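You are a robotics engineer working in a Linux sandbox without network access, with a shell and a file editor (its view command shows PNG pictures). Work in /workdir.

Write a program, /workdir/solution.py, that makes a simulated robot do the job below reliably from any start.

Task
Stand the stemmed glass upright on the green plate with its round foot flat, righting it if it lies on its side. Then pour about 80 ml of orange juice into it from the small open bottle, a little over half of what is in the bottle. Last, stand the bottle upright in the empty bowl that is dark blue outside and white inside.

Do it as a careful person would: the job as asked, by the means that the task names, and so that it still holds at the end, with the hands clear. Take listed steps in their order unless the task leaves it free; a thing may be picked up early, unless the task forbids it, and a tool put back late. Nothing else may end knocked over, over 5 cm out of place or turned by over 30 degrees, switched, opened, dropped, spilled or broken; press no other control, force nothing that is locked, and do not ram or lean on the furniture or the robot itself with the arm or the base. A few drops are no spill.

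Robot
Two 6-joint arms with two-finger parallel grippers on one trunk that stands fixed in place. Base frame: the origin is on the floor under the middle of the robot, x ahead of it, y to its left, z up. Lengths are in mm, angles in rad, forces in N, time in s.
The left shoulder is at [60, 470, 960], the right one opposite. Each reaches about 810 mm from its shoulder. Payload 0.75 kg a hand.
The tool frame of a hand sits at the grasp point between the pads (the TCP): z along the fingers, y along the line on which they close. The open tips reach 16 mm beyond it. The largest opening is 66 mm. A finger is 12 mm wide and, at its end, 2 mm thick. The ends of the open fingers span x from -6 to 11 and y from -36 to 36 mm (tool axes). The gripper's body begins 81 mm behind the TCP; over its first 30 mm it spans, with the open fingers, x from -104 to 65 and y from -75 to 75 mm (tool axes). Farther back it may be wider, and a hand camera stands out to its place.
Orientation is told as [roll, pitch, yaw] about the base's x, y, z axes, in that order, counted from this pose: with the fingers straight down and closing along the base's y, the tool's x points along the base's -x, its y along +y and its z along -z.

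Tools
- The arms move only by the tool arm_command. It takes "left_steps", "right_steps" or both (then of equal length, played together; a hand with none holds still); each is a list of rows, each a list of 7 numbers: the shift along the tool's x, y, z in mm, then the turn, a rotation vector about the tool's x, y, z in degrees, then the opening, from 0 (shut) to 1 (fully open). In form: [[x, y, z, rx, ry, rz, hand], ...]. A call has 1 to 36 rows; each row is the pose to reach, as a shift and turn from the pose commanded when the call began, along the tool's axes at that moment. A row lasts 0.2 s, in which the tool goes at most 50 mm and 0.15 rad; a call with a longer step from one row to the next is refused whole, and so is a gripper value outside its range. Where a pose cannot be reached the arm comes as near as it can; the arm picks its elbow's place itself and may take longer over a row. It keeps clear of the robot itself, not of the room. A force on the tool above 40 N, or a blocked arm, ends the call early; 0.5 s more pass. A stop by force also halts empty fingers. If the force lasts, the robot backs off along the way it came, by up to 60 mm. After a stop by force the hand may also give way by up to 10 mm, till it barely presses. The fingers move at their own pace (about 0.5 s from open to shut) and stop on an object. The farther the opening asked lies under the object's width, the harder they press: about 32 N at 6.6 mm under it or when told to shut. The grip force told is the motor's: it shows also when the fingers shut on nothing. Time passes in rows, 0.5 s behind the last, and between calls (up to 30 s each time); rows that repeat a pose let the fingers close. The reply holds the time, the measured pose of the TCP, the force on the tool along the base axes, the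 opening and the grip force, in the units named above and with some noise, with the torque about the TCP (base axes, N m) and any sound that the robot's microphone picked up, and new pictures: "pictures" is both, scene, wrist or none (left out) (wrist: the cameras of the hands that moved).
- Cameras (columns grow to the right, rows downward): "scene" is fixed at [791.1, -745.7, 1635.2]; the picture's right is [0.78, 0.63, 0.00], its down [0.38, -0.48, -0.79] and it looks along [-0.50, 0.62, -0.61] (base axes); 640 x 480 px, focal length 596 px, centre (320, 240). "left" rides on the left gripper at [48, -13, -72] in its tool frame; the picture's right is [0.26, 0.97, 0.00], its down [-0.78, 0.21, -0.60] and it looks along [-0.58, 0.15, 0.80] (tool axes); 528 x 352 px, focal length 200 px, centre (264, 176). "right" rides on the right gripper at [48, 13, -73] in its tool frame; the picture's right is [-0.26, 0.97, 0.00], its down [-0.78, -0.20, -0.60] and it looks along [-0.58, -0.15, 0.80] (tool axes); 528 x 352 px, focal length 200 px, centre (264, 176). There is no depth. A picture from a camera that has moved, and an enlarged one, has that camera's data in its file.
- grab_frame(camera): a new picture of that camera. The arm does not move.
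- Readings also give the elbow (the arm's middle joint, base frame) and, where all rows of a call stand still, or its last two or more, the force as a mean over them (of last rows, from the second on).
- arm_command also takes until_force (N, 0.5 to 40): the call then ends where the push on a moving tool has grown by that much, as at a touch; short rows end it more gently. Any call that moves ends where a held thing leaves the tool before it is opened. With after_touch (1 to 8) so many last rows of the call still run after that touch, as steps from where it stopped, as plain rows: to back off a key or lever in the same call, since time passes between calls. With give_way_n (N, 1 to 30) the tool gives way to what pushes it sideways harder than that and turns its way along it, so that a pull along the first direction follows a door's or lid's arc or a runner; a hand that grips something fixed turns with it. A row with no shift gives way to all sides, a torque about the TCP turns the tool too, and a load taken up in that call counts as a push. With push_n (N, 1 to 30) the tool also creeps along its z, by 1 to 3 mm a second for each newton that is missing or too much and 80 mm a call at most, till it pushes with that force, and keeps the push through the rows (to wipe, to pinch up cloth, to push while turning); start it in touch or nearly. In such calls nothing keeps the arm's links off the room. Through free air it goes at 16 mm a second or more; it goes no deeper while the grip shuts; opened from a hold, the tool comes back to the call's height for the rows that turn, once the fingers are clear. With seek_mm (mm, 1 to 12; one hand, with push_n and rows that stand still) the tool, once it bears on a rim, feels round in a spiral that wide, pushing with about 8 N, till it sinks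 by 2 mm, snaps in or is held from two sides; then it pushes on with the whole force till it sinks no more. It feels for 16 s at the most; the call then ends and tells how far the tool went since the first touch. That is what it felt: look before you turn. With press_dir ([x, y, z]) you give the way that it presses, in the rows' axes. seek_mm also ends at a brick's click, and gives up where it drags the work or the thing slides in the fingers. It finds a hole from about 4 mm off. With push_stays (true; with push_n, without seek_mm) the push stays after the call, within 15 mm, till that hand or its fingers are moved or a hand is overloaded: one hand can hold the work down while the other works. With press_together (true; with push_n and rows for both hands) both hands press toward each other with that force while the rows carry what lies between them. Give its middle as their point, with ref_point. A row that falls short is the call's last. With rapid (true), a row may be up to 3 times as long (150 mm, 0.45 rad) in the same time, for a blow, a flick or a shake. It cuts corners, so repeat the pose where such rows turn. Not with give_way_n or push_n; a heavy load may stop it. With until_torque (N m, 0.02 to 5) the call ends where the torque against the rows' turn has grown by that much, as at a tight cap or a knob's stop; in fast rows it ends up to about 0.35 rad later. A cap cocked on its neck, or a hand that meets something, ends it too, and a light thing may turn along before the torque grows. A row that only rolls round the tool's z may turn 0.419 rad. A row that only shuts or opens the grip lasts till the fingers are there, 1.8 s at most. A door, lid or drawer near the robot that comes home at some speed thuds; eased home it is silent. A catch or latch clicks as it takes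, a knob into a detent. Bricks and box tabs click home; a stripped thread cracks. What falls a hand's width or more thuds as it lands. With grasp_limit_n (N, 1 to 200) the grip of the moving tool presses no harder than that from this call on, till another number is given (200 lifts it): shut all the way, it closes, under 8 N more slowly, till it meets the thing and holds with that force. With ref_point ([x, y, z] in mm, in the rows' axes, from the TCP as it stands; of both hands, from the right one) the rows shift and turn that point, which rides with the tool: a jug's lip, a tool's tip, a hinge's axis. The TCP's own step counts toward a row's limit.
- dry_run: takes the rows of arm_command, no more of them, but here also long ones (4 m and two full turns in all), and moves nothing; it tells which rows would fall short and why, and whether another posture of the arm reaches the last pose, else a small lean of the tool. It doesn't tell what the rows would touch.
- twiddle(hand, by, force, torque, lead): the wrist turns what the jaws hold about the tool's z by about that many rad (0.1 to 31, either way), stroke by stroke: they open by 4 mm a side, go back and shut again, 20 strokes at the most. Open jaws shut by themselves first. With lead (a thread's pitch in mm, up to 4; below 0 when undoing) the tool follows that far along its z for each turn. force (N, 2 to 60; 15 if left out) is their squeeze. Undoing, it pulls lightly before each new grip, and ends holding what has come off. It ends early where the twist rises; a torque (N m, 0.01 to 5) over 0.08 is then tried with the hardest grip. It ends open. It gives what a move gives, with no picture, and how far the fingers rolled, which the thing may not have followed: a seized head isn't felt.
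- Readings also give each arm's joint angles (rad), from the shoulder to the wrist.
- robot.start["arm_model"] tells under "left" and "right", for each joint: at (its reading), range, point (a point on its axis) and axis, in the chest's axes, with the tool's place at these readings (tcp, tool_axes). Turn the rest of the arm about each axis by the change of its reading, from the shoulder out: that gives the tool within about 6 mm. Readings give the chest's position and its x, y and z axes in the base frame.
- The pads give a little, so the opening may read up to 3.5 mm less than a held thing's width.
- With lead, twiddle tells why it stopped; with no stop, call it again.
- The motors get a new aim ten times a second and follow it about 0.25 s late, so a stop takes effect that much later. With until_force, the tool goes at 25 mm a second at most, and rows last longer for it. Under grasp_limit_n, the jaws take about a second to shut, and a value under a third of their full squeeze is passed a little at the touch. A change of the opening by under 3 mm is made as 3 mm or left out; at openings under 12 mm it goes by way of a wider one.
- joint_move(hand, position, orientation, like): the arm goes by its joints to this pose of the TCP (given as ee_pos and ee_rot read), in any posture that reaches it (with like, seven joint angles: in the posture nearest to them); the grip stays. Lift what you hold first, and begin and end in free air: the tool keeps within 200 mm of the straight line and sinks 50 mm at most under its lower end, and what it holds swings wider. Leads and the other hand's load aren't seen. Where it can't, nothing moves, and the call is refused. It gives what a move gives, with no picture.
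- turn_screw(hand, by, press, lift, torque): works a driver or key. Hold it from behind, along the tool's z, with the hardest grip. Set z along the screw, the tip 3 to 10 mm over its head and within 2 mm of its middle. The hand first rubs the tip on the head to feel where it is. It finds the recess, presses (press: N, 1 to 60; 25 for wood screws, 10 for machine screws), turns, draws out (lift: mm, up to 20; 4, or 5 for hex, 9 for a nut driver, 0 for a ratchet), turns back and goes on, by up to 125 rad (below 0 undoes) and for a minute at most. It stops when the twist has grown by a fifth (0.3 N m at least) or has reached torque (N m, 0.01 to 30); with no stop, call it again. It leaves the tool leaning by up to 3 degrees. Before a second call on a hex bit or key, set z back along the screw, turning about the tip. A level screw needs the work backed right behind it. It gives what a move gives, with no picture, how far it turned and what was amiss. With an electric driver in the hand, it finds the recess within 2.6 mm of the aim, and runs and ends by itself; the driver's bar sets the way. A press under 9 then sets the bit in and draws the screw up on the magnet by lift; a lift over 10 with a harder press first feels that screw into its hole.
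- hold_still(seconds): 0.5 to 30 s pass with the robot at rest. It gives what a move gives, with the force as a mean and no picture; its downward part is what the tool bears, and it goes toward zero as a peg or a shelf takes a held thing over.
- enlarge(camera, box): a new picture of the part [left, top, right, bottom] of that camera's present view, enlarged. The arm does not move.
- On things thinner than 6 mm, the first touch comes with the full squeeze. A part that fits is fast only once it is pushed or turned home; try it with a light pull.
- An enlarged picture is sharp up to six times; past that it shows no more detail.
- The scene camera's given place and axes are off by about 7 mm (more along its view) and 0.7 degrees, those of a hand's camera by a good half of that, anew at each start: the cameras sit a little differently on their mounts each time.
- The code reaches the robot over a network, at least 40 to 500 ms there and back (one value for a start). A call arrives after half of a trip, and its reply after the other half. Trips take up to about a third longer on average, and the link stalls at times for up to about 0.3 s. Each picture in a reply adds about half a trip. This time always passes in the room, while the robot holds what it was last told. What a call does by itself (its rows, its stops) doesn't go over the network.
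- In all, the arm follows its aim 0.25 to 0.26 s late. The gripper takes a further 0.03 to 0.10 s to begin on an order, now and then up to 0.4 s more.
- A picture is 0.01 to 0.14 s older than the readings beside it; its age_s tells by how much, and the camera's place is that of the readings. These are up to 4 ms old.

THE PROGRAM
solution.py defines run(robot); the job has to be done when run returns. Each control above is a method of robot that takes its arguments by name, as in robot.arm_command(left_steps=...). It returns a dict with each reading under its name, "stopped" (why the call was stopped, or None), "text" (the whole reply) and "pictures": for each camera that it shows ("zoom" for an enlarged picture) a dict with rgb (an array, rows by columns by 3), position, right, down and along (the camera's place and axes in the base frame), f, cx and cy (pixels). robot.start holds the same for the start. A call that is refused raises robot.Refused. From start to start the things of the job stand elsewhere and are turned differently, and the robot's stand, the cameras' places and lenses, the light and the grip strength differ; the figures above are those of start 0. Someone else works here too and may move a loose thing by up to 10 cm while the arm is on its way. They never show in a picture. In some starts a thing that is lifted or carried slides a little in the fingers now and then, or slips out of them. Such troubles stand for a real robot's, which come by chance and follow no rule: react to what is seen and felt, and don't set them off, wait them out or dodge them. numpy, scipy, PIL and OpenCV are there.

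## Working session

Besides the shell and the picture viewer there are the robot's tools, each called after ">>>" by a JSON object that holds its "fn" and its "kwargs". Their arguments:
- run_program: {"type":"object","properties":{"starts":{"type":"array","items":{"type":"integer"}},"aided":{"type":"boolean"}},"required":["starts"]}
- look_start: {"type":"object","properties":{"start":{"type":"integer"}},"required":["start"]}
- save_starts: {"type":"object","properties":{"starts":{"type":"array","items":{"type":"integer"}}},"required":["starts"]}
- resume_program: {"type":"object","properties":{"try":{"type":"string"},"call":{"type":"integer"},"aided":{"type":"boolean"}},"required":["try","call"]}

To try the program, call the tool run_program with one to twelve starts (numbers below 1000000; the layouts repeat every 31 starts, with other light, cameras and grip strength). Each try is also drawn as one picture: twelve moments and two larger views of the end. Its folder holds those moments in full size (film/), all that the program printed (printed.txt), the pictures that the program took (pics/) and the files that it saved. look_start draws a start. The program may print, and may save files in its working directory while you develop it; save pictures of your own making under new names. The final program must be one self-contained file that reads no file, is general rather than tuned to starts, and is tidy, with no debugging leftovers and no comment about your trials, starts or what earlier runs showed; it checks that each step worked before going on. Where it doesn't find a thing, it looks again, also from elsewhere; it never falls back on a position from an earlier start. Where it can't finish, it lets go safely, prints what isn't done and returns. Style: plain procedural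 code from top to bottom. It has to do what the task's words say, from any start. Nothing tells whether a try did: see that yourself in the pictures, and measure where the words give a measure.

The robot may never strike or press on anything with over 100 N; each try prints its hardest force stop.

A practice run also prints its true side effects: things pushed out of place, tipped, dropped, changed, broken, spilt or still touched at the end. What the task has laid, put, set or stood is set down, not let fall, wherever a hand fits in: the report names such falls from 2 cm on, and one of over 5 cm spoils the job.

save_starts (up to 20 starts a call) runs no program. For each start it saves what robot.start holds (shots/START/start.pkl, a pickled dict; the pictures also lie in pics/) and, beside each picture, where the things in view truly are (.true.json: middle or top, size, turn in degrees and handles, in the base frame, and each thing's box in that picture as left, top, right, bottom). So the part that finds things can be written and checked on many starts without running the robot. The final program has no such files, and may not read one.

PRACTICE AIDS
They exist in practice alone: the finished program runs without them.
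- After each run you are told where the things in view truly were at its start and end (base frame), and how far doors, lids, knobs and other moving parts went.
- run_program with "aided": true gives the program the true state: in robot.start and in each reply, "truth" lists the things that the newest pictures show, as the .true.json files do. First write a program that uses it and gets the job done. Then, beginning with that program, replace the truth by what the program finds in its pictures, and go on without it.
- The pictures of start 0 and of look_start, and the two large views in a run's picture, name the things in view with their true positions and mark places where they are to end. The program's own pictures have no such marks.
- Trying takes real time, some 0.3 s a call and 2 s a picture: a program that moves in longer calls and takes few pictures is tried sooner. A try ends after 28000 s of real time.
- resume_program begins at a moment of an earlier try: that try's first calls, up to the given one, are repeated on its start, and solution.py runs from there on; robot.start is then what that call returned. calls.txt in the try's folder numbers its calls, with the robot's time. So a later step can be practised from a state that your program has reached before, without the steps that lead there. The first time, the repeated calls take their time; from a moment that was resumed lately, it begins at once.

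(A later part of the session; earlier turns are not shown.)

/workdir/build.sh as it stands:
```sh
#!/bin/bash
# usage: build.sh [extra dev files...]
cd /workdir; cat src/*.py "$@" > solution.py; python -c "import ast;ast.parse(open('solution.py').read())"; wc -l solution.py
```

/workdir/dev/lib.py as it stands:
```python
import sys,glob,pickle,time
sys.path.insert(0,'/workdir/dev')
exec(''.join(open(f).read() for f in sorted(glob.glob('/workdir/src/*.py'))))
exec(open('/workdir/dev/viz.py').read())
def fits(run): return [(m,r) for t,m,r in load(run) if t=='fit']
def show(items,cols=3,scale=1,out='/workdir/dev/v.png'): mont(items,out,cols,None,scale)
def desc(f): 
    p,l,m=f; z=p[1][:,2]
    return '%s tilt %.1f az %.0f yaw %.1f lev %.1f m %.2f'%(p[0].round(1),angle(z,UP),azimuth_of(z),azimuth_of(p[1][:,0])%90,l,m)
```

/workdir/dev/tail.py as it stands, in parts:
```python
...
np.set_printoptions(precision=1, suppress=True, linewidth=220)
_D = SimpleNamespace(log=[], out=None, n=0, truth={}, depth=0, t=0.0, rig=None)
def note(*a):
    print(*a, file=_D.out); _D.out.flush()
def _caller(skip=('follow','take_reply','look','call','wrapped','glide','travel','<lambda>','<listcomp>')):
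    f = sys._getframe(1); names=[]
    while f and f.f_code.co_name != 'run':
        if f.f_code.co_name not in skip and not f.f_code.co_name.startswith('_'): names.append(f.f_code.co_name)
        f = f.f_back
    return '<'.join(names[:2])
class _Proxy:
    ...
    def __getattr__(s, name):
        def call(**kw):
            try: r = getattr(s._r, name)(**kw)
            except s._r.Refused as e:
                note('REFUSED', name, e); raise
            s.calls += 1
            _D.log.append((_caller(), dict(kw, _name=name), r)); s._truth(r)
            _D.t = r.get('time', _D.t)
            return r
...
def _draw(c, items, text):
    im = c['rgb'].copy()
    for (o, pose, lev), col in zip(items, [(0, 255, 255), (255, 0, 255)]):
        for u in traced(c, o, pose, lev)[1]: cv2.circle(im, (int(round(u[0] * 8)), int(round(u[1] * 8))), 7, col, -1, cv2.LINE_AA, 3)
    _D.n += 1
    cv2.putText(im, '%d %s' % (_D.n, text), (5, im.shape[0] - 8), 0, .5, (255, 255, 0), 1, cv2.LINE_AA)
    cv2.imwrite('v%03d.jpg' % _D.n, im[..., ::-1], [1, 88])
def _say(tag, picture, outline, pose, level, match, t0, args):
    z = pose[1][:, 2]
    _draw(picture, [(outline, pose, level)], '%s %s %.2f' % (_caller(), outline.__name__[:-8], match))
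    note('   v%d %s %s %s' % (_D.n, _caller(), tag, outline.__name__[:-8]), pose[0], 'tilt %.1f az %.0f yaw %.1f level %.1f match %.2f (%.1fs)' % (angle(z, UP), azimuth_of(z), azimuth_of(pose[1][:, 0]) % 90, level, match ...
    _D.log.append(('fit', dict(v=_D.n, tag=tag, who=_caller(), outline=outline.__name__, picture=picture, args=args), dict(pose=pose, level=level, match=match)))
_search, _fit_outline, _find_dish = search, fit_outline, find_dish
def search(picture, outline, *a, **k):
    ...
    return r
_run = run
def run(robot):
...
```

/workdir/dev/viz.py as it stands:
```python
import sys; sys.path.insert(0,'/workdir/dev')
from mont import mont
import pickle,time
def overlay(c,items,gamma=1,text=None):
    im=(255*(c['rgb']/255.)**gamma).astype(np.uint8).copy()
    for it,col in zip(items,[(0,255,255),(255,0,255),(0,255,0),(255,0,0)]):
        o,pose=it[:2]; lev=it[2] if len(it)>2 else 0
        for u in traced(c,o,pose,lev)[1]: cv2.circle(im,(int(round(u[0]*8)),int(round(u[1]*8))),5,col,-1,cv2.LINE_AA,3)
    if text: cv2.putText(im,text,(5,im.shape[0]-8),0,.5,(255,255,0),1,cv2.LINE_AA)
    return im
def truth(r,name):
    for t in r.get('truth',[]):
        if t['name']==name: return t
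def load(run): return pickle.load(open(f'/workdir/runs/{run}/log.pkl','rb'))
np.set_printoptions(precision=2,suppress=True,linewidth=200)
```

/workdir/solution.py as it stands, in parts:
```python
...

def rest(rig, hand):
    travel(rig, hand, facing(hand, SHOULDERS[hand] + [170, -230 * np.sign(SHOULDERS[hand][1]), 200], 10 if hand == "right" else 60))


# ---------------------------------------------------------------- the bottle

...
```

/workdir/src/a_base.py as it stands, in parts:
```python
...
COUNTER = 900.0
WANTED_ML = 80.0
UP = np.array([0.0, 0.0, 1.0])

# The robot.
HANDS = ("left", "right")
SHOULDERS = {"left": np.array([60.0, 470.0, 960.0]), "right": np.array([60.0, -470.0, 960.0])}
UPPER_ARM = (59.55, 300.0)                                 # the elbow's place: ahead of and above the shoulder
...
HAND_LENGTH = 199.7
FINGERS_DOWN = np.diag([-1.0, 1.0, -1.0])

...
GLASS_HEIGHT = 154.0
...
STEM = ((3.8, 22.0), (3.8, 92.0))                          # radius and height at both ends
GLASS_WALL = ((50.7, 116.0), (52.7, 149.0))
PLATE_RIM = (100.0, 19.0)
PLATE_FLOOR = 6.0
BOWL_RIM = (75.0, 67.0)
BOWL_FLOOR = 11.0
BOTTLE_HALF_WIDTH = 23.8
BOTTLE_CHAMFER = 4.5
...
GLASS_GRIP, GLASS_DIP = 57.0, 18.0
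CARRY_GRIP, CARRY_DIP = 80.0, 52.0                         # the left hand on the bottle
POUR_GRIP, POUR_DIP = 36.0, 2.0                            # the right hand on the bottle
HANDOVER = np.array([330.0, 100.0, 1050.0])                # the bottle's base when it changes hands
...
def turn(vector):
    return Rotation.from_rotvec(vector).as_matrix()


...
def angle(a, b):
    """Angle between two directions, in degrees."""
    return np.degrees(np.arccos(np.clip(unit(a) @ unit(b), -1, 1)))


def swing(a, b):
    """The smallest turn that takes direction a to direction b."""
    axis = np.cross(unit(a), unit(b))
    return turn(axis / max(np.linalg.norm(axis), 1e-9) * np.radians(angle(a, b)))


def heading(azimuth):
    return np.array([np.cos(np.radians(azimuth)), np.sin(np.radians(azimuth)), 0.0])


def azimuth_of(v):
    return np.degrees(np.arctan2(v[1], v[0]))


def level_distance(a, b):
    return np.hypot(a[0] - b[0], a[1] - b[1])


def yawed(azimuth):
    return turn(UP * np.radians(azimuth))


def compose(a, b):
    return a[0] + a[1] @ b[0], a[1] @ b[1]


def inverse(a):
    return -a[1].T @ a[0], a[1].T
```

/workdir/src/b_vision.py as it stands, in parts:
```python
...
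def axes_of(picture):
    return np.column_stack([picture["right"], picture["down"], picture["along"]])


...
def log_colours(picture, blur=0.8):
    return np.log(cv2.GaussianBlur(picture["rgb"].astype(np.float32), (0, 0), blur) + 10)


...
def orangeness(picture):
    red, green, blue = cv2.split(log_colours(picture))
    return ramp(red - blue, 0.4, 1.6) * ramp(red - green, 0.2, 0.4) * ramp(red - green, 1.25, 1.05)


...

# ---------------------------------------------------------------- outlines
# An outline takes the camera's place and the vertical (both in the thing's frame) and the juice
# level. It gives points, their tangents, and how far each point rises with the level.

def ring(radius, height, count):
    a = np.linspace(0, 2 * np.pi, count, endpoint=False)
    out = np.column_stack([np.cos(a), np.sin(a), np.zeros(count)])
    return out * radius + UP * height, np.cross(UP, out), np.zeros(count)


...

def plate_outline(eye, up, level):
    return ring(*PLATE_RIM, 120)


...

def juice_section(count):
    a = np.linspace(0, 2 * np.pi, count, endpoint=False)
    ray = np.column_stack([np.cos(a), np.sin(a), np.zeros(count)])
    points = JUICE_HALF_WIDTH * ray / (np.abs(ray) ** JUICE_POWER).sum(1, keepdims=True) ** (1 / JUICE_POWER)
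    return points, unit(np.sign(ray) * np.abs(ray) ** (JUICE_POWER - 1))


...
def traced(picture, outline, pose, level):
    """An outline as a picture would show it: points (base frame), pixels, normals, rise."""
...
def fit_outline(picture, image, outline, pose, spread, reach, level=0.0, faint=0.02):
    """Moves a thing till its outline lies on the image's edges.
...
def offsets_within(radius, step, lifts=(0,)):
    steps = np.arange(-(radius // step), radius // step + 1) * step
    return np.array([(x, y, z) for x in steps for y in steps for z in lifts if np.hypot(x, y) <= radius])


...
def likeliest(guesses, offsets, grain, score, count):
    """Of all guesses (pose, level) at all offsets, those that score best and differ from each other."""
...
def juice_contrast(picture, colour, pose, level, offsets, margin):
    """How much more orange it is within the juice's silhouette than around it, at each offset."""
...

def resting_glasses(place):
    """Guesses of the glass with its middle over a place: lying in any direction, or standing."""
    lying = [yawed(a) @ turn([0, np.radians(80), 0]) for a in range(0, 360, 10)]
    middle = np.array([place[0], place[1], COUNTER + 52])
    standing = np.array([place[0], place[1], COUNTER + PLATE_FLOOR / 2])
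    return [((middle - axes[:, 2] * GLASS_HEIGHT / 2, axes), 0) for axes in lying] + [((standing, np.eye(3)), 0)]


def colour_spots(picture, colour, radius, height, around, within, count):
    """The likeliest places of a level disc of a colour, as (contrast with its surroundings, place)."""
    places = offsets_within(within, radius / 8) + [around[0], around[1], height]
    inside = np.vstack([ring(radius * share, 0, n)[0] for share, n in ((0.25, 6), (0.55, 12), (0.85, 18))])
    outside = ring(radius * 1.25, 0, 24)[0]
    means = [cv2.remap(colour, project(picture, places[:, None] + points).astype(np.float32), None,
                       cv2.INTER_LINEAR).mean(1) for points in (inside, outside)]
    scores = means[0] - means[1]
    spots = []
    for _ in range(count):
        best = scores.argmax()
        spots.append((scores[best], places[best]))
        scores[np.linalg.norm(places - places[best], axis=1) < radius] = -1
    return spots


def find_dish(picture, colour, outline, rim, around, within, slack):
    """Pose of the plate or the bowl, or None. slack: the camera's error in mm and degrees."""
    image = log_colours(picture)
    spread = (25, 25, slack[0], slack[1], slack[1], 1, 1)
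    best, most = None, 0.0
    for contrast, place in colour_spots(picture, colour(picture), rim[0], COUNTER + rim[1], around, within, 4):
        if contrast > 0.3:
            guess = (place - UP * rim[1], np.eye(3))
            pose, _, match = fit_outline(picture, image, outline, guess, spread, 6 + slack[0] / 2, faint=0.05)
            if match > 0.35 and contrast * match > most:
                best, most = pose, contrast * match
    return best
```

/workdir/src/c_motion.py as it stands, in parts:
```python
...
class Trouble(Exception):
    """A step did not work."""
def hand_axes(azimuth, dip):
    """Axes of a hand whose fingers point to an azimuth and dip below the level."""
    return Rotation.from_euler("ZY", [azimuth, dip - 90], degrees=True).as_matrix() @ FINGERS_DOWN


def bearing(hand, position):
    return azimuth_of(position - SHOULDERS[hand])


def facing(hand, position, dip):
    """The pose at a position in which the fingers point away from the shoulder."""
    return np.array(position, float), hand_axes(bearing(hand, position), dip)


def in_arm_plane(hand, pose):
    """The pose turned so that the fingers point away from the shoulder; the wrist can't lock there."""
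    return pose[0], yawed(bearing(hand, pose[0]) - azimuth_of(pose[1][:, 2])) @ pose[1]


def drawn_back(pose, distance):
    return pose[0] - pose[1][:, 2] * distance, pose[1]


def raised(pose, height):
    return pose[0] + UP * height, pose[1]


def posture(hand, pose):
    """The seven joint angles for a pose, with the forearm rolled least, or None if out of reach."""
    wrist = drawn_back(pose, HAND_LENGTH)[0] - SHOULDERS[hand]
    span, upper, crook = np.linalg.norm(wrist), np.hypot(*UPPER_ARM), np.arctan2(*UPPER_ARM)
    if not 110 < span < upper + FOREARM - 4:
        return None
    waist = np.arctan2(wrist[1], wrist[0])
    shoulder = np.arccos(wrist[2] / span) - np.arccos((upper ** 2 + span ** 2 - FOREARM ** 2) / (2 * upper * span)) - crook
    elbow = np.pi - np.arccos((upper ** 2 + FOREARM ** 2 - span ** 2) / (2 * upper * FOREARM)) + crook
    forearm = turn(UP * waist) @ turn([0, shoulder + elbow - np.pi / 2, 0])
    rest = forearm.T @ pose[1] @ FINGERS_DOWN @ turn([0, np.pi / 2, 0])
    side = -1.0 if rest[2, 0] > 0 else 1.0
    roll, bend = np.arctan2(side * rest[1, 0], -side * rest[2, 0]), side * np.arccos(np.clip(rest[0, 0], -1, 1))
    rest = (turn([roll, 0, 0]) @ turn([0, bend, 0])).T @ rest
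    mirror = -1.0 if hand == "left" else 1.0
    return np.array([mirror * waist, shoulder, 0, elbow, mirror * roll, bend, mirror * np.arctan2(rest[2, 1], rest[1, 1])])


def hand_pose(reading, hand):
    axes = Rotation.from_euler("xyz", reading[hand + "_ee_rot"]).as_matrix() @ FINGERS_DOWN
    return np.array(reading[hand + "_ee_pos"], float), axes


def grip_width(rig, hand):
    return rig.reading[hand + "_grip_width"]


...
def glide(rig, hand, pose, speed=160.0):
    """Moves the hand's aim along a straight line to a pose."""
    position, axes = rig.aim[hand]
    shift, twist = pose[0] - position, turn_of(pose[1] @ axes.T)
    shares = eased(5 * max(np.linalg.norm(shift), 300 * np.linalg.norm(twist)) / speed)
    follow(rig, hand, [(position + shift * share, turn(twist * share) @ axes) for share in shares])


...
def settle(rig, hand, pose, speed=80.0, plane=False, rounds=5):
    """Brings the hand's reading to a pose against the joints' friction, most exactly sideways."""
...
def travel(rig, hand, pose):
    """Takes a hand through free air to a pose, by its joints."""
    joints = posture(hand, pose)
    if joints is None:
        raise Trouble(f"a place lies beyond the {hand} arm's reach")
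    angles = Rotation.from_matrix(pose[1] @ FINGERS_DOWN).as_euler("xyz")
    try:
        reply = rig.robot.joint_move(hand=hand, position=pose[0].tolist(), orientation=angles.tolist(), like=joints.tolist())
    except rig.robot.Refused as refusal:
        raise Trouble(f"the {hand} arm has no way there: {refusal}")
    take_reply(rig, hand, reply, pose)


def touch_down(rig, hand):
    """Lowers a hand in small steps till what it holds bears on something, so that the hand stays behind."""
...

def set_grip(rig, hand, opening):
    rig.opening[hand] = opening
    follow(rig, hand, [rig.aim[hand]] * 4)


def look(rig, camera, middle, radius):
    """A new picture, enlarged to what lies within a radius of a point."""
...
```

View /workdir/dev/v.png

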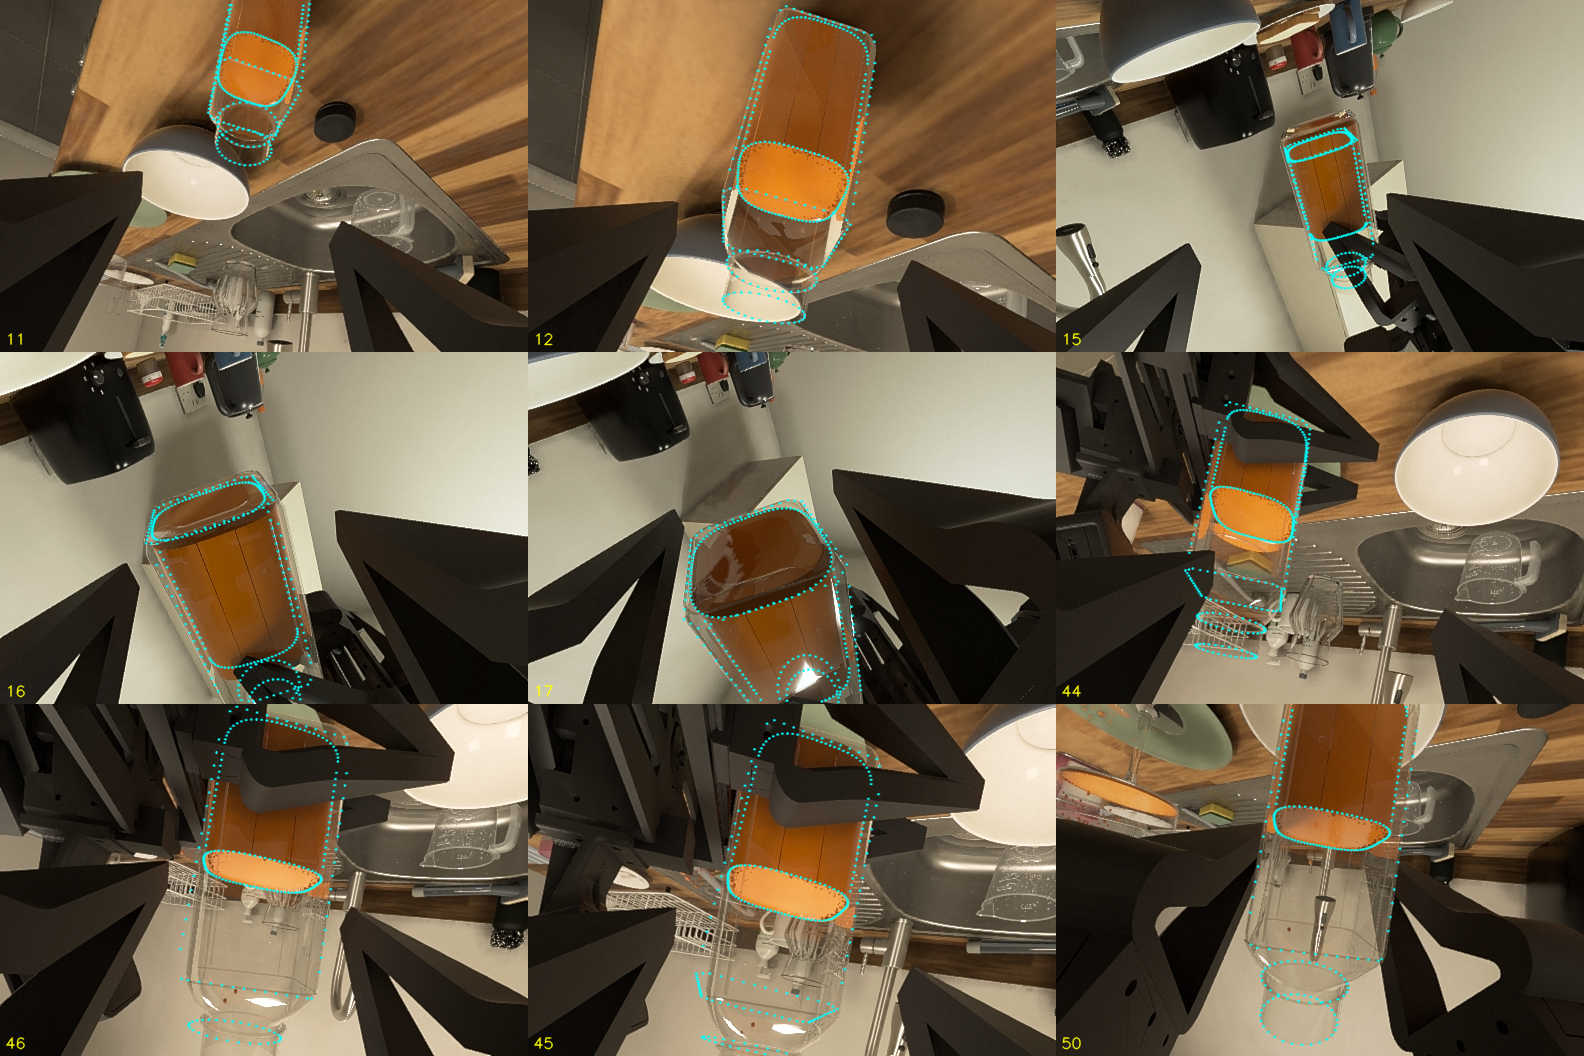

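```bash
cd /workdir; cat >> dev/lib.py <<'E'
def magnified(pic,box,k,gamma=.7):
    x0,y0,x1,y1=box
    rgb=cv2.resize((255*(pic['rgb'][y0:y1,x0:x1]/255)**gamma).astype(np.uint8),None,fx=k,fy=k,interpolation=cv2.INTER_CUBIC)
    return dict(pic,rgb=rgb,f=pic['f']*k,cx=(pic['cx']-x0)*k,cy=(pic['cy']-y0)*k)
def around(pic,outline,pose,level,size=640,pad=12):
    u=traced(pic,outline,pose,level)[1]; H,W=pic['rgb'].shape[:2]
    lo=np.maximum(u.min(0)-pad,0).astype(int); hi=np.minimum(u.max(0)+pad,[W,H]).astype(int)
    return magnified(pic,(*lo,*hi),size/(hi-lo).max())
def over(pic,outline,pose,level=0,size=640,text=None):
    c=around(pic,outline,pose,level,size); im=c['rgb'].copy()
    for u in traced(c,outline,pose,level)[1]: cv2.circle(im,(int(round(u[0]*8)),int(round(u[1]*8))),9,(0,255,255),-1,cv2.LINE_AA,3)
    if text: cv2.putText(im,text,(5,im.shape[0]-8),0,.5,(255,255,0),1,cv2.LINE_AA)
    return im
E
cat > dev/t.py <<'E'
exec(open('/workdir/dev/lib.py').read())
F={m['v']:m for m,r in fits('011_start0')}
out=[]
rng=np.random.default_rng(0)
for v in (15,16,17):
    pic=F[v]['picture']; im=log_colours(pic); R=[]
    for k in range(60):
        p=np.array([320,105,1053.])+rng.normal(0,4,3)
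        f=fit_outline(pic,im,bottle_outline,(p,turn(rng.normal(0,.03,3))@yawed(51)),(20,20,20,5,5,8,1),3,70.5,0.03)
        R.append(f)
    R.sort(key=lambda f:-f[2])
    for f in R[:6]: print(v,desc(f),juice_contrast(pic,orangeness(pic),f[0],f[1],np.zeros((1,3)),2))
    out.append(over(pic,bottle_outline,*R[0][:2],size=760))
show(out)
E
python dev/t.py
```

```text
15 [ 324.   118.4 1064.5] tilt 1.8 az -149 yaw 44.3 lev 72.9 m 0.45 [0.35]
15 [ 326.8  123.2 1053.8] tilt 9.9 az -125 yaw 45.1 lev 71.4 m 0.42 [0.23]
15 [ 326.8  123.2 1053.8] tilt 9.9 az -125 yaw 45.1 lev 71.4 m 0.42 [0.23]
15 [ 327.   123.5 1053.8] tilt 10.0 az -125 yaw 45.1 lev 71.2 m 0.42 [0.23]
15 [ 327.   123.4 1053.8] tilt 10.0 az -125 yaw 45.1 lev 71.3 m 0.42 [0.23]
15 [ 325.8  121.8 1053.7] tilt 9.1 az -125 yaw 45.6 lev 71.9 m 0.41 [0.23]
16 [ 321.2  107.9 1058. ] tilt 3.4 az -169 yaw 52.6 lev 71.0 m 0.40 [0.44]
16 [ 321.2  107.9 1058. ] tilt 3.4 az -169 yaw 52.5 lev 70.9 m 0.40 [0.44]
16 [ 321.2  107.9 1058. ] tilt 3.3 az -170 yaw 52.5 lev 70.9 m 0.40 [0.44]
16 [ 321.2  108.2 1058.1] tilt 3.3 az -164 yaw 52.1 lev 70.7 m 0.40 [0.44]
16 [ 319.4  106.  1059.1] tilt 1.8 az 122 yaw 52.0 lev 71.2 m 0.40 [0.42]
16 [ 331.   117.2 1060.6] tilt 6.1 az -146 yaw 57.8 lev 70.8 m 0.39 [0.47]
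17 [ 317.5  104.  1056. ] tilt 2.1 az 108 yaw 51.4 lev 71.5 m 0.42 [0.23]
17 [ 317.5  104.  1056. ] tilt 2.1 az 108 yaw 51.3 lev 71.5 m 0.42 [0.23]
17 [ 317.5  104.  1056. ] tilt 2.1 az 108 yaw 51.3 lev 71.5 m 0.42 [0.23]
17 [ 317.5  104.  1056. ] tilt 2.1 az 108 yaw 51.3 lev 71.5 m 0.42 [0.23]
17 [ 317.5  104.  1056.1] tilt 2.0 az 109 yaw 51.0 lev 71.5 m 0.41 [0.23]
17 [ 320.4  105.3 1056.2] tilt 3.1 az 170 yaw 49.9 lev 71.0 m 0.40 [0.24]
```

View /workdir/dev/v.png

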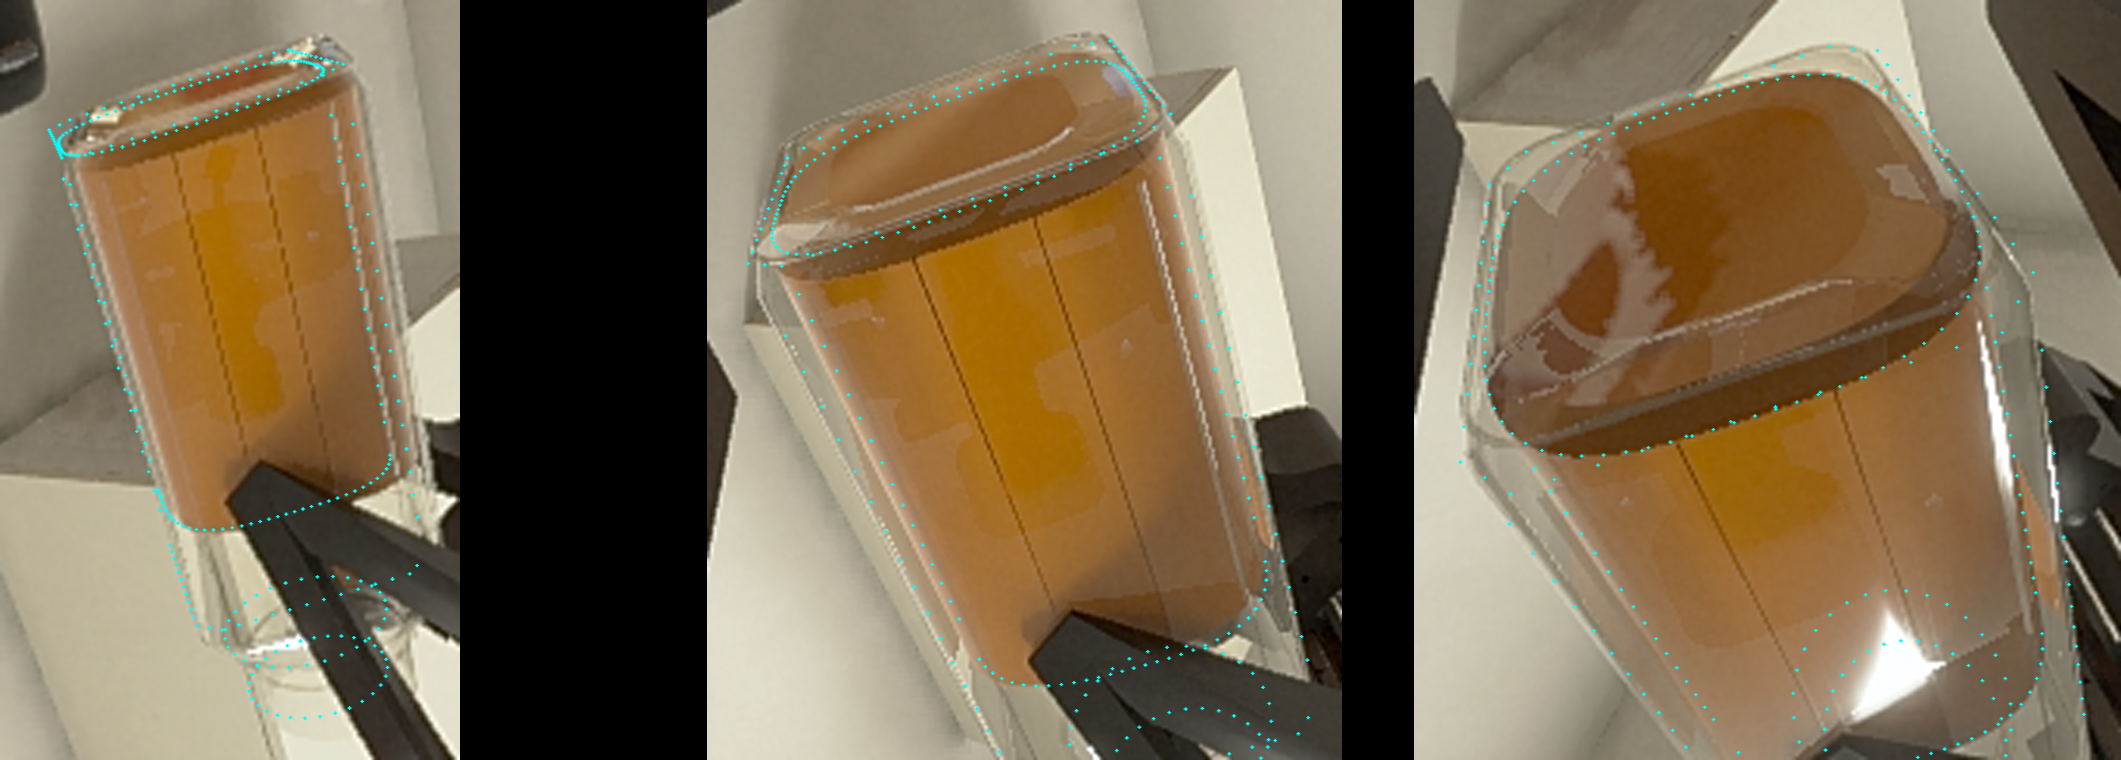

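```bash
cd /workdir; python - <<'E'
s=open('src/c_motion.py').read()
s=s.replace('''    mirror = -1.0 if hand == "left" else 1.0
    return np.array(''','''    if not (-1.75 < shoulder < 1.17 and elbow < 3.0 and -1.75 < bend < 2.12):
        return None
    mirror = -1.0 if hand == "left" else 1.0
    return np.array(''')
s=s.replace('''def hand_pose(''','''def first_in_reach(hand, ways):
    """The first of several ways, each a list of poses, that the arm can take whole."""
    for way in ways:
        if all(posture(hand, pose) is not None for pose in way):
            return way
    raise Trouble(f"a place lies beyond the {hand} arm's reach")


def hand_pose(''')
s=s.replace('''    joints = posture(hand, pose)
    if joints is None:
        raise Trouble(f"a place lies beyond the {hand} arm's reach")
''','''    joints = posture(hand, first_in_reach(hand, [[pose]])[0])
''')
s=s.replace('''def set_grip(''','''def rest(rig, hand):
    travel(rig, hand, facing(hand, *RESTING[hand]))


def set_grip(''')
open('src/c_motion.py','w').write(s)
s=open('src/a_base.py').read()
s=s.replace('''FINGERS_DOWN =''','''RESTING = {"left": ((230, 300, 1170), 60), "right": ((230, -260, 1170), 10)}  # place and dip, clear of the counter
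FINGERS_DOWN =''')
s=s.replace("PLATE_RIM =","BOTTLE_HEIGHT = 127.5\nPLATE_RIM =")
open('src/a_base.py','w').write(s)
s=open('src/b_vision.py').read()
a=s.index('def resting_glasses'); b=s.index('def colour_spots')
s=s[:a]+s[b:]
open('src/b_vision.py','w').write(s)
E
cat > src/d_task.py <<'E'

# ---------------------------------------------------------------- looking

def middle_of(pose, height):
    return pose[0] + pose[1][:, 2] * height / 2


def offsets_around(within):
    grain = max(within / 12, 2.0)
    return offsets_within(within, grain, np.arange(-within, within + 1, grain)), grain


def glass_near(picture, glass, within):
    """The pose of the glass, which is within some mm of a pose and turned about as that is."""
    glass, _, match = search_glass(picture, [(glass, 0)], *offsets_around(within), (20, 20, 20, 5, 5, 5, 1))
    if match < GLASS_MATCH:
        raise Trouble("the glass is not where it was")
    return glass


def bottle_near(picture, bottle, level, within):
    """The pose of the bottle, which is within some mm of a pose and turned about as that is."""
    bottle, _, match = search_bottle(picture, [(bottle, level)], *offsets_around(within), (20, 20, 20, 3, 3, 4, 1))
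    if match < BOTTLE_MATCH:
        raise Trouble("the bottle is not where it was")
    return bottle


def levelled(picture, dish):
    """The picture with its camera put right by a dish that stands level on the counter, and the dish's place."""
    righting = swing(dish[1][:, 2], UP)
    place = np.array([dish[0][0], dish[0][1], COUNTER])
    picture = dict(picture, position=place + righting @ (picture["position"] - dish[0]))
    picture["right"], picture["down"], picture["along"] = (righting @ axes_of(picture)).T
    return picture, place


def watch(rig, hand, place, distance=220):
    """Puts a hand where its camera has a clear view of a place on the counter and of what is over it."""
    back = heading(bearing(hand, place))
    ways = ([facing(hand, place - back * d + UP * 245, 30 + 5500 / d)] for d in range(distance, 500, 20))
    travel(rig, hand, first_in_reach(hand, ways)[0])


def see_dish(rig, hand, dish, place):
    """A levelled picture of the plate or the bowl and of what is over it, and the dish's place."""
    for radius, within in ((160, 60), (330, 170)):
        picture = look(rig, hand, place + UP * 90, radius)
        pose = find_dish(picture, dish, place, within, (25, 5))
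        if pose is not None and (radius == 160 or level_distance(pose[0], place) > 20):
            return levelled(picture, pose)
    raise Trouble(f"the {dish.name} is not where it was")


def survey(rig, find, name):
    """Seeks a thing all over the counter: by the scene camera, then by the hands' cameras."""
    found = find(rig, "scene", rig.robot.grab_frame(camera="scene")["pictures"]["scene"])
    for hand, y in (("left", 100), ("right", -200), ("left", 350), ("right", -450)):
        if found is None and hand != rig.holder:
            watch(rig, hand, np.array([500, y, COUNTER]))
            found = find(rig, hand, rig.robot.grab_frame(camera=hand)["pictures"][hand])
            rest(rig, hand)
    if found is None:
        raise Trouble(f"the {name} was not found")
    return found


def seek_dish(rig, dish):
    """The place of the plate or the bowl, roughly."""
    def find(rig, camera, picture):
        pose = find_dish(picture, dish, *WORKSPACE, (20, 2 if camera == "scene" else 5))
        return None if pose is None else levelled(picture, pose)[1]
    return survey(rig, find, dish.name)


def bottle_standing(picture, place, within, levels):
    """Best fit of the bottle, standing on the counter or in a dish within some mm of a place."""
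    guesses = [((np.array([*place[:2], COUNTER]), yawed(a)), level) for a in range(0, 90, 15) for level in levels]
    return search_bottle(picture, guesses, offsets_within(within, 4, (-16, -8, 0, 8, 16)), 4, (20, 20, 15, 3, 3, 8, 5))


def seek_bottle(rig):
    """The pose of the standing bottle, roughly, and the level of its juice."""
    levels = range(25, 90, 10) if rig.level is None else [rig.level]

    def find(rig, camera, picture):
        colour, offsets = orangeness(picture), offsets_within(WORKSPACE[1], 6)
        guess = ((WORKSPACE[0], np.eye(3)), rig.level or 60)
        spots = likeliest([guess], offsets, 15, lambda p, l: juice_contrast(picture, colour, p, l, offsets, 6), 4)
        for (place, _), _ in spots:
            bottle, level, match = bottle_standing(look(rig, camera, place + UP * 60, 90), place, 30, levels)
            if match > BOTTLE_MATCH + 0.1:
                return bottle, level
    return survey(rig, find, "bottle")


# ---------------------------------------------------------------- holding

def grasp(rig, hand, thing, width):
    """Shuts the fingers on a thing of some width that is seen at a pose."""
    held = compose(inverse(hand_pose(rig.reading, hand)), thing)
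    set_grip(rig, hand, 0.0)
    if not width - 4.5 < grip_width(rig, hand) < width + 2.5:
        raise Trouble("the fingers did not close on the thing as they should")
    rig.holder, rig.held = hand, held


def held_pose(rig):
    return compose(hand_pose(rig.reading, rig.holder), rig.held)


def stand_in(rig, dish, place, height, see, gaps):
    """Lowers the held thing into the middle of a dish while the other hand's camera watches both.

    see(picture, pose, within) finds the thing; gaps are the heights at which it is looked at again.
    Gives the dish's place as the watching and as the placing hand reckon it.
    """
    hand = rig.holder
    thing, within = held_pose(rig), 50
    for gap in gaps:
        picture, place = see_dish(rig, OTHER[hand], dish, place)
        thing = see(picture, thing, within)
        before = hand_pose(rig.reading, hand)
        righting = swing(thing[1][:, 2], UP)
        pose = (place + UP * (dish.floor + gap) + righting @ (before[0] - thing[0]), righting @ before[1])
        settle(rig, hand, in_arm_plane(hand, pose), plane=True)
        thing, within = compose(hand_pose(rig.reading, hand), compose(inverse(before), thing)), 15
    touch_down(rig, hand)
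    reckoned = held_pose(rig)[0] - UP * dish.floor
    rig.holder = None
    set_grip(rig, hand, 1.0)
    glide(rig, hand, in_arm_plane(hand, drawn_back(rig.aim[hand], 120)), 90)
    rest(rig, hand)
    return place, reckoned


# ---------------------------------------------------------------- the glass

def glass_approach(glass):
    """The grasp on the stem, and the pose from which the hand looks at it first."""
    axis = glass[1][:, 2]
    stem = glass[0] + axis * GLASS_GRIP
    if angle(axis, UP) < 30:
        grasps = [facing("right", stem, GLASS_DIP)]
    else:
        axes = hand_axes(azimuth_of(axis), angle(axis, UP) + GLASS_DIP)
        grasps = [(stem, turn(axis * np.radians(lean)) @ axes) for lean in (0, 12, -12, 24, -24, 36, -36)]
    return first_in_reach("right", ([pose, drawn_back(pose, 140), raised(pose, 150)] for pose in grasps))[:2]


def seek_glass(rig, plate):
    """The pose of the glass, found by the right camera from one place after another along the counter."""
    for along in (-170, -330, 0, 170):
        middle = np.array([plate[0], plate[1] + along, COUNTER + 52])
        views = [(middle, turn([0, -np.radians(lean), 0]) @ hand_axes(90, 92)) for lean in range(0, 60, 10)]
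        travel(rig, "right", first_in_reach("right", ([drawn_back(view, 175)] for view in views))[0])
        lying = [yawed(a) @ turn([0, np.radians(81), 0]) for a in range(0, 360, 10)]
        guesses = [((middle - axes[:, 2] * GLASS_HEIGHT / 2, axes), 0) for axes in lying] + [((middle - UP * 49, np.eye(3)), 0)]
        glass, _, match = search_glass(look(rig, "right", middle, 200), guesses, offsets_within(130, 4, (-14, 0, 14)), 4,
                                       (20, 20, 20, 5, 5, 5, 1))
        if match > GLASS_MATCH + 0.1:
            return glass
    raise Trouble("the glass was not found")


def stand_glass(rig):
    """Takes the glass by its stem, rights it and stands it in the middle of the plate."""
    plate = seek_dish(rig, PLATE)
    watch(rig, "left", plate)
    plate = see_dish(rig, "left", PLATE, plate)[1]
    glass = seek_glass(rig, plate)
    travel(rig, "right", glass_approach(glass)[1])
    for distance, within in ((70, 30), (25, 12), (0, 10)):
        glass = glass_near(look(rig, "right", middle_of(glass, GLASS_HEIGHT), 90 + within), glass, within)
        pose = drawn_back(glass_approach(glass)[0], distance)
        if distance:
            glide(rig, "right", pose)
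        settle(rig, "right", pose, rounds=2 if distance else 5)
    grasp(rig, "right", glass, 2 * STEM[0][0])
    glide(rig, "right", raised(rig.aim["right"], 140), 120)
    over = plate + UP * (PLATE.floor + GLASS_GRIP + 85)
    glide(rig, "right", facing("right", over + UP * 30, 70))
    travel(rig, "right", facing("right", over, GLASS_DIP))
    plate, rig.plate_for_right = stand_in(rig, PLATE, plate, GLASS_HEIGHT, glass_near, (32, 8))
    picture, rig.plate = see_dish(rig, "left", PLATE, plate)
    glass = glass_near(picture, (rig.plate + UP * PLATE.floor, np.eye(3)), 20)
    rest(rig, "left")


# ---------------------------------------------------------------- the bottle

def squared(bottle, azimuth):
    """The same pose of the square bottle, with its x axis as near to an azimuth as can be."""
    return bottle[0], bottle[1] @ yawed(90 * round((azimuth - azimuth_of(bottle[1][:, 0])) / 90))


def bottle_grasp(bottle, height, dip):
    return compose(bottle, (UP * height, hand_axes(0, dip)))


def close_on_bottle(rig, hand, bottle, height, dip):
    """Leads the open fingers round the bottle by sight and shuts them."""
    for distance, within in ((80, 24), (42, 12)):
        pose = drawn_back(bottle_grasp(bottle, height, dip), distance)
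        glide(rig, hand, pose, 120)
        settle(rig, hand, pose, rounds=3)
        bottle = bottle_near(look(rig, hand, middle_of(bottle, BOTTLE_HEIGHT), 75 + within), bottle, rig.level, within)
    settle(rig, hand, bottle_grasp(bottle, height, dip), 60)
    grasp(rig, hand, bottle, 2 * BOTTLE_HALF_WIDTH)


def pick_bottle(rig):
    bottle, level = seek_bottle(rig)
    bottle = squared(bottle, bearing("left", bottle[0]))
    travel(rig, "left", drawn_back(bottle_grasp(bottle, CARRY_GRIP + 20, CARRY_DIP + 8), 130))
    found, rig.level, match = bottle_standing(look(rig, "left", middle_of(bottle, BOTTLE_HEIGHT), 130), bottle[0], 60,
                                              (level - 8, level, level + 8))
    if match < BOTTLE_MATCH:
        raise Trouble("the bottle is not where it was")
    close_on_bottle(rig, "left", squared(found, azimuth_of(bottle[1][:, 0])), CARRY_GRIP, CARRY_DIP)
    glide(rig, "left", raised(rig.aim["left"], 160), 100)


def hand_over(rig, height, dip):
    """Passes the bottle to the other hand, which takes it by the two free faces."""
    giver, taker = rig.holder, OTHER[rig.holder]
    azimuths = {"left": -39.0, "right": 51.0}
    glide(rig, giver, compose((HANDOVER, yawed(azimuths[giver])), inverse(rig.held)), 130)
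    bottle = squared(held_pose(rig), azimuths[taker])
    travel(rig, taker, drawn_back(bottle_grasp(bottle, height, dip), 130))
    bottle = bottle_near(look(rig, taker, middle_of(bottle, BOTTLE_HEIGHT), 120), bottle, rig.level, 48)
    close_on_bottle(rig, taker, bottle, height, dip)
    set_grip(rig, giver, 1.0)
    glide(rig, giver, drawn_back(rig.aim[giver], 120), 100)
    rest(rig, giver)


def held_level(rig):
    """Looks at the bottle in the hand: notes how it lies there, and gives the level of its juice."""
    bottle = held_pose(rig)
    picture = look(rig, rig.holder, middle_of(bottle, BOTTLE_HEIGHT), 85)
    guesses = [(bottle, level) for level in np.arange(rig.level + 4, 10, -4)]
    bottle, level, match = search_bottle(picture, guesses, *offsets_around(6), (5, 5, 5, 2, 2, 2, 3))
    return level


def pour(rig):
    held_level(rig)
    glass = rig.plate_for_right + UP * PLATE.floor
    azimuth = bearing("right", glass) + np.degrees(np.arcsin(105 / level_distance(glass, SHOULDERS["right"])))
    place = glass + 105 * heading(azimuth + 90) + UP * (GLASS_HEIGHT + 38 - POUR_GRIP)
    pose = compose((place, yawed(azimuth)), inverse(rig.held))
    glide(rig, "right", raised(pose, 50), 130)
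    glide(rig, "right", pose, 80)
    settle(rig, "right", pose)
    watch(rig, "left", place * [1, 1, 0] + UP * (COUNTER + 50), 200)
    experiment(rig, place)
    rest(rig, "left")
    glide(rig, "right", raised(rig.aim["right"], 50), 80)


def serve_juice(rig):
    if rig.holder is None:
        pick_bottle(rig)
    if rig.holder == "left":
        hand_over(rig, POUR_GRIP, POUR_DIP)
    pour(rig)


def stand_bottle(rig):
    bowl = seek_dish(rig, BOWL)
    over = bowl + UP * (BOWL.rim[1] + 45 + CARRY_GRIP)
    dip = next(d for d in (52, 47, 42, 37, 32) if posture("left", facing("left", over + UP * 25, d)) is not None)
    if rig.holder == "right":
        hand_over(rig, CARRY_GRIP, dip)
    glide(rig, "left", facing("left", over, dip), 130)
    watch(rig, "right", bowl)
    bowl = stand_in(rig, BOWL, bowl, BOTTLE_HEIGHT, lambda picture, pose, within: bottle_near(picture, pose, rig.level, within),
                    (80, 40, 8))[0]
    picture, bowl = see_dish(rig, "right", BOWL, bowl)
    bottle_standing(picture, bowl, 20, [rig.level])
    rest(rig, "right")


def run(robot):
    rig = SimpleNamespace(robot=robot, reading=robot.start, aim={}, opening={}, mount={}, holder=None, held=None, level=None)
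    for hand in HANDS:
        rig.aim[hand], rig.opening[hand] = hand_pose(robot.start, hand), 1.0
        camera = robot.start["pictures"][hand]
        rig.mount[hand] = compose(inverse(rig.aim[hand]), (camera["position"], axes_of(camera)))
    stand_glass(rig)
    serve_juice(rig)
    stand_bottle(rig)
E
python - <<'E'
s=open('/workdir/src/a_base.py').read()
s=s.replace("PLATE_RIM = (100.0, 19.0)\nPLATE_FLOOR = 6.0\nBOWL_RIM = (75.0, 67.0)\nBOWL_FLOOR = 11.0\n","")
s=s.replace('HANDS = ("left", "right")','HANDS = ("left", "right")\nOTHER = {"left": "right", "right": "left"}')
s=s.replace("UP = np.array([0.0, 0.0, 1.0])","UP = np.array([0.0, 0.0, 1.0])\nWORKSPACE = (np.array([450.0, 0.0, COUNTER]), 520.0)       # middle and radius of what the hands reach of the counter\nGLASS_MATCH, BOTTLE_MATCH = 0.25, 0.3                      # the least match of a fit that is believed")
open('/workdir/src/a_base.py','w').write(s)
s=open('/workdir/src/b_vision.py').read()
a=s.index('def plate_outline'); b=s.index('def juice_section')
s=s[:a]+s[b:]
s=s.replace('''

# ---------------------------------------------------------------- outlines''','''

# The dishes: their colour inside, radius and height of the rim, height of the floor.
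PLATE = SimpleNamespace(name="plate", colour=greenness, rim=(100.0, 19.0), floor=6.0)
BOWL = SimpleNamespace(name="bowl", colour=whiteness, rim=(75.0, 67.0), floor=8.0)


# ---------------------------------------------------------------- outlines''')
a=s.index('def find_dish')
s=s[:a]+'''def find_dish(picture, dish, around, within, slack):
    """Pose of the plate or the bowl, or None. slack: the camera's error in mm and degrees."""
    image, (radius, height) = log_colours(picture), dish.rim
    spread = (25, 25, slack[0], slack[1], slack[1], 1, 1)
    best, most = None, 0.0
    for contrast, place in colour_spots(picture, dish.colour(picture), radius, COUNTER + height, around, within, 4):
        if contrast > 0.3:
            pose, _, match = fit_outline(picture, image, lambda *_: ring(radius, height, 120), (place - UP * height, np.eye(3)),
                                         spread, 6 + slack[0] / 2, faint=0.05)
            if match > 0.35 and contrast * match > most:
                best, most = pose, contrast * match
    return best
'''
open('/workdir/src/b_vision.py','w').write(s)
s=open('/workdir/dev/tail.py').read()
a=s.index('_search, _fit_outline'); b=s.index('_run = run')
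s=s[:a]+'''def _wrap(fn, outline):
    def wrapped(picture, *a, **k):
        t0 = time.process_time(); r = fn(picture, *a, **k)
        _say('search', picture, outline, *r, t0, a)
        return r
    return wrapped
search_glass, search_bottle = _wrap(search_glass, glass_outline), _wrap(search_bottle, bottle_outline)
_find_dish = find_dish
def find_dish(picture, dish, *a, **k):
    t0 = time.process_time(); r = _find_dish(picture, dish, *a, **k)
    def outline(*_): return ring(*dish.rim, 120)
    outline.__name__ = dish.name + '_outline'
    if r is None:
        _draw(picture, [], 'no dish'); note('   v%d %s no %s' % (_D.n, _caller(), dish.name))
        _D.log.append(('fit', dict(v=_D.n, tag='dish', who=_caller(), outline=outline.__name__, picture=picture, args=a), None))
    else: _say('dish', picture, outline, r, 0, 0, t0, a)
    return r
'''+s[b:]
s=s.replace("'<lambda>','<listcomp>')","'<lambda>','<listcomp>','search_glass','search_bottle','glass_near','bottle_near','find_dish','find','survey','see_dish','bottle_standing')")
s=s.replace("    _D.log.append(('fit', dict(v=_D.n, tag=tag,","    _D.log.append(('fit', dict(truth=dict(_D.truth), call=_D.calls, v=_D.n, tag=tag,").replace("s.calls += 1","s.calls += 1; _D.calls = s.calls").replace("rig=None)","rig=None, calls=0)")
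open('/workdir/dev/tail.py','w').write(s)
E
cat > dev/exp1.py <<'E'

def experiment(rig, place):
    up=rig.aim['right']
    def levels():
        rig.level=held_level(rig)
        b=held_pose(rig); b=(b[0]-rig.plate_for_right+rig.plate,b[1])
        pic=look(rig,'left',middle_of(b,127),85)
        r=search_bottle(pic,[(b,l) for l in (rig.level-5,rig.level,rig.level+5)],*offsets_around(30),(20,20,20,4,4,4,4))
    levels()
    for deg in (77,81,84):
        glide(rig,'right',(up[0],up[1]@yawed(70)),160)
        glide(rig,'right',(up[0],up[1]@yawed(deg)),15)
        pic=look(rig,'left',rig.plate+UP*170,150); _draw(pic,[],'tilt %d a'%deg)
        note('  tilt',deg,angle(held_pose(rig)[1][:,2],UP),_D.truth.get('juice bottle'),_D.truth.get('coupe glass',{}).get('centre'))
        rig.reading=rig.robot.hold_still(seconds=3)
        pic=look(rig,'scene',rig.plate+UP*150,130); _draw(pic,[],'tilt %d b'%deg)
        glide(rig,'right',up,160)
        levels()
E
./build.sh dev/tail.py dev/exp1.py
```

```text
962 solution.py
```

>>> {"fn": "run_program", "kwargs": {"starts": [0], "aided": true}}

```text
start 0: the program ran to its end; ended at 224 s after 137 calls; force stops 0; side effects: none; picture: runs/012_start0/film.png
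truly, at the start (base frame, mm): coupe glass middle [467.0, -332.0, 948.0], turned -160.0 degrees; side plate middle [456.0, -103.0, 910.0], turned 75.0 degrees; juice bottle middle [449.0, 324.0, 964.0], turned 115.0 degrees; cereal bowl middle [493.0, 145.0, 934.0], turned -136.0 degrees; lid middle [480.0, -480.0, 1007.0], turned -90.0 degrees; tea tin middle [480.0, -480.0, 956.0], turned -90.0 degrees; bottle cap middle [570.0, 290.0, 908.0], turned -90.0 degrees
truly, at the end (base frame, mm): coupe glass middle [434.0, -88.0, 983.0], turned -153.0 degrees; side plate middle [456.0, -103.0, 910.0], turned 75.0 degrees; juice bottle middle [492.0, 143.0, 972.0], turned 64.0 degrees; cereal bowl middle [493.0, 145.0, 934.0], turned -135.0 degrees; lid middle [480.0, -480.0, 1007.0], turned -90.0 degrees; tea tin middle [480.0, -480.0, 956.0], turned -90.0 degrees; bottle cap middle [570.0, 290.0, 908.0], turned -90.0 degrees
truly, parts that move: top drawer slides from 0 (shut) to 475 (open) mm: 0 at the start, 0 to 0 on the way, 0 at the end; toaster browning dial turns from 0 (shut) to 250 (open) degrees: 100 at the start, 100 to 100 on the way, 100 at the end; spray rocker turns from 12 (shut) to 0 (open) degrees: 0 at the start, 0 to 0 on the way, 0 at the end; spray head slides from 0 (shut) to 150 (open) mm: -0 at the start, -0 to -0 on the way, -0 at the end
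```

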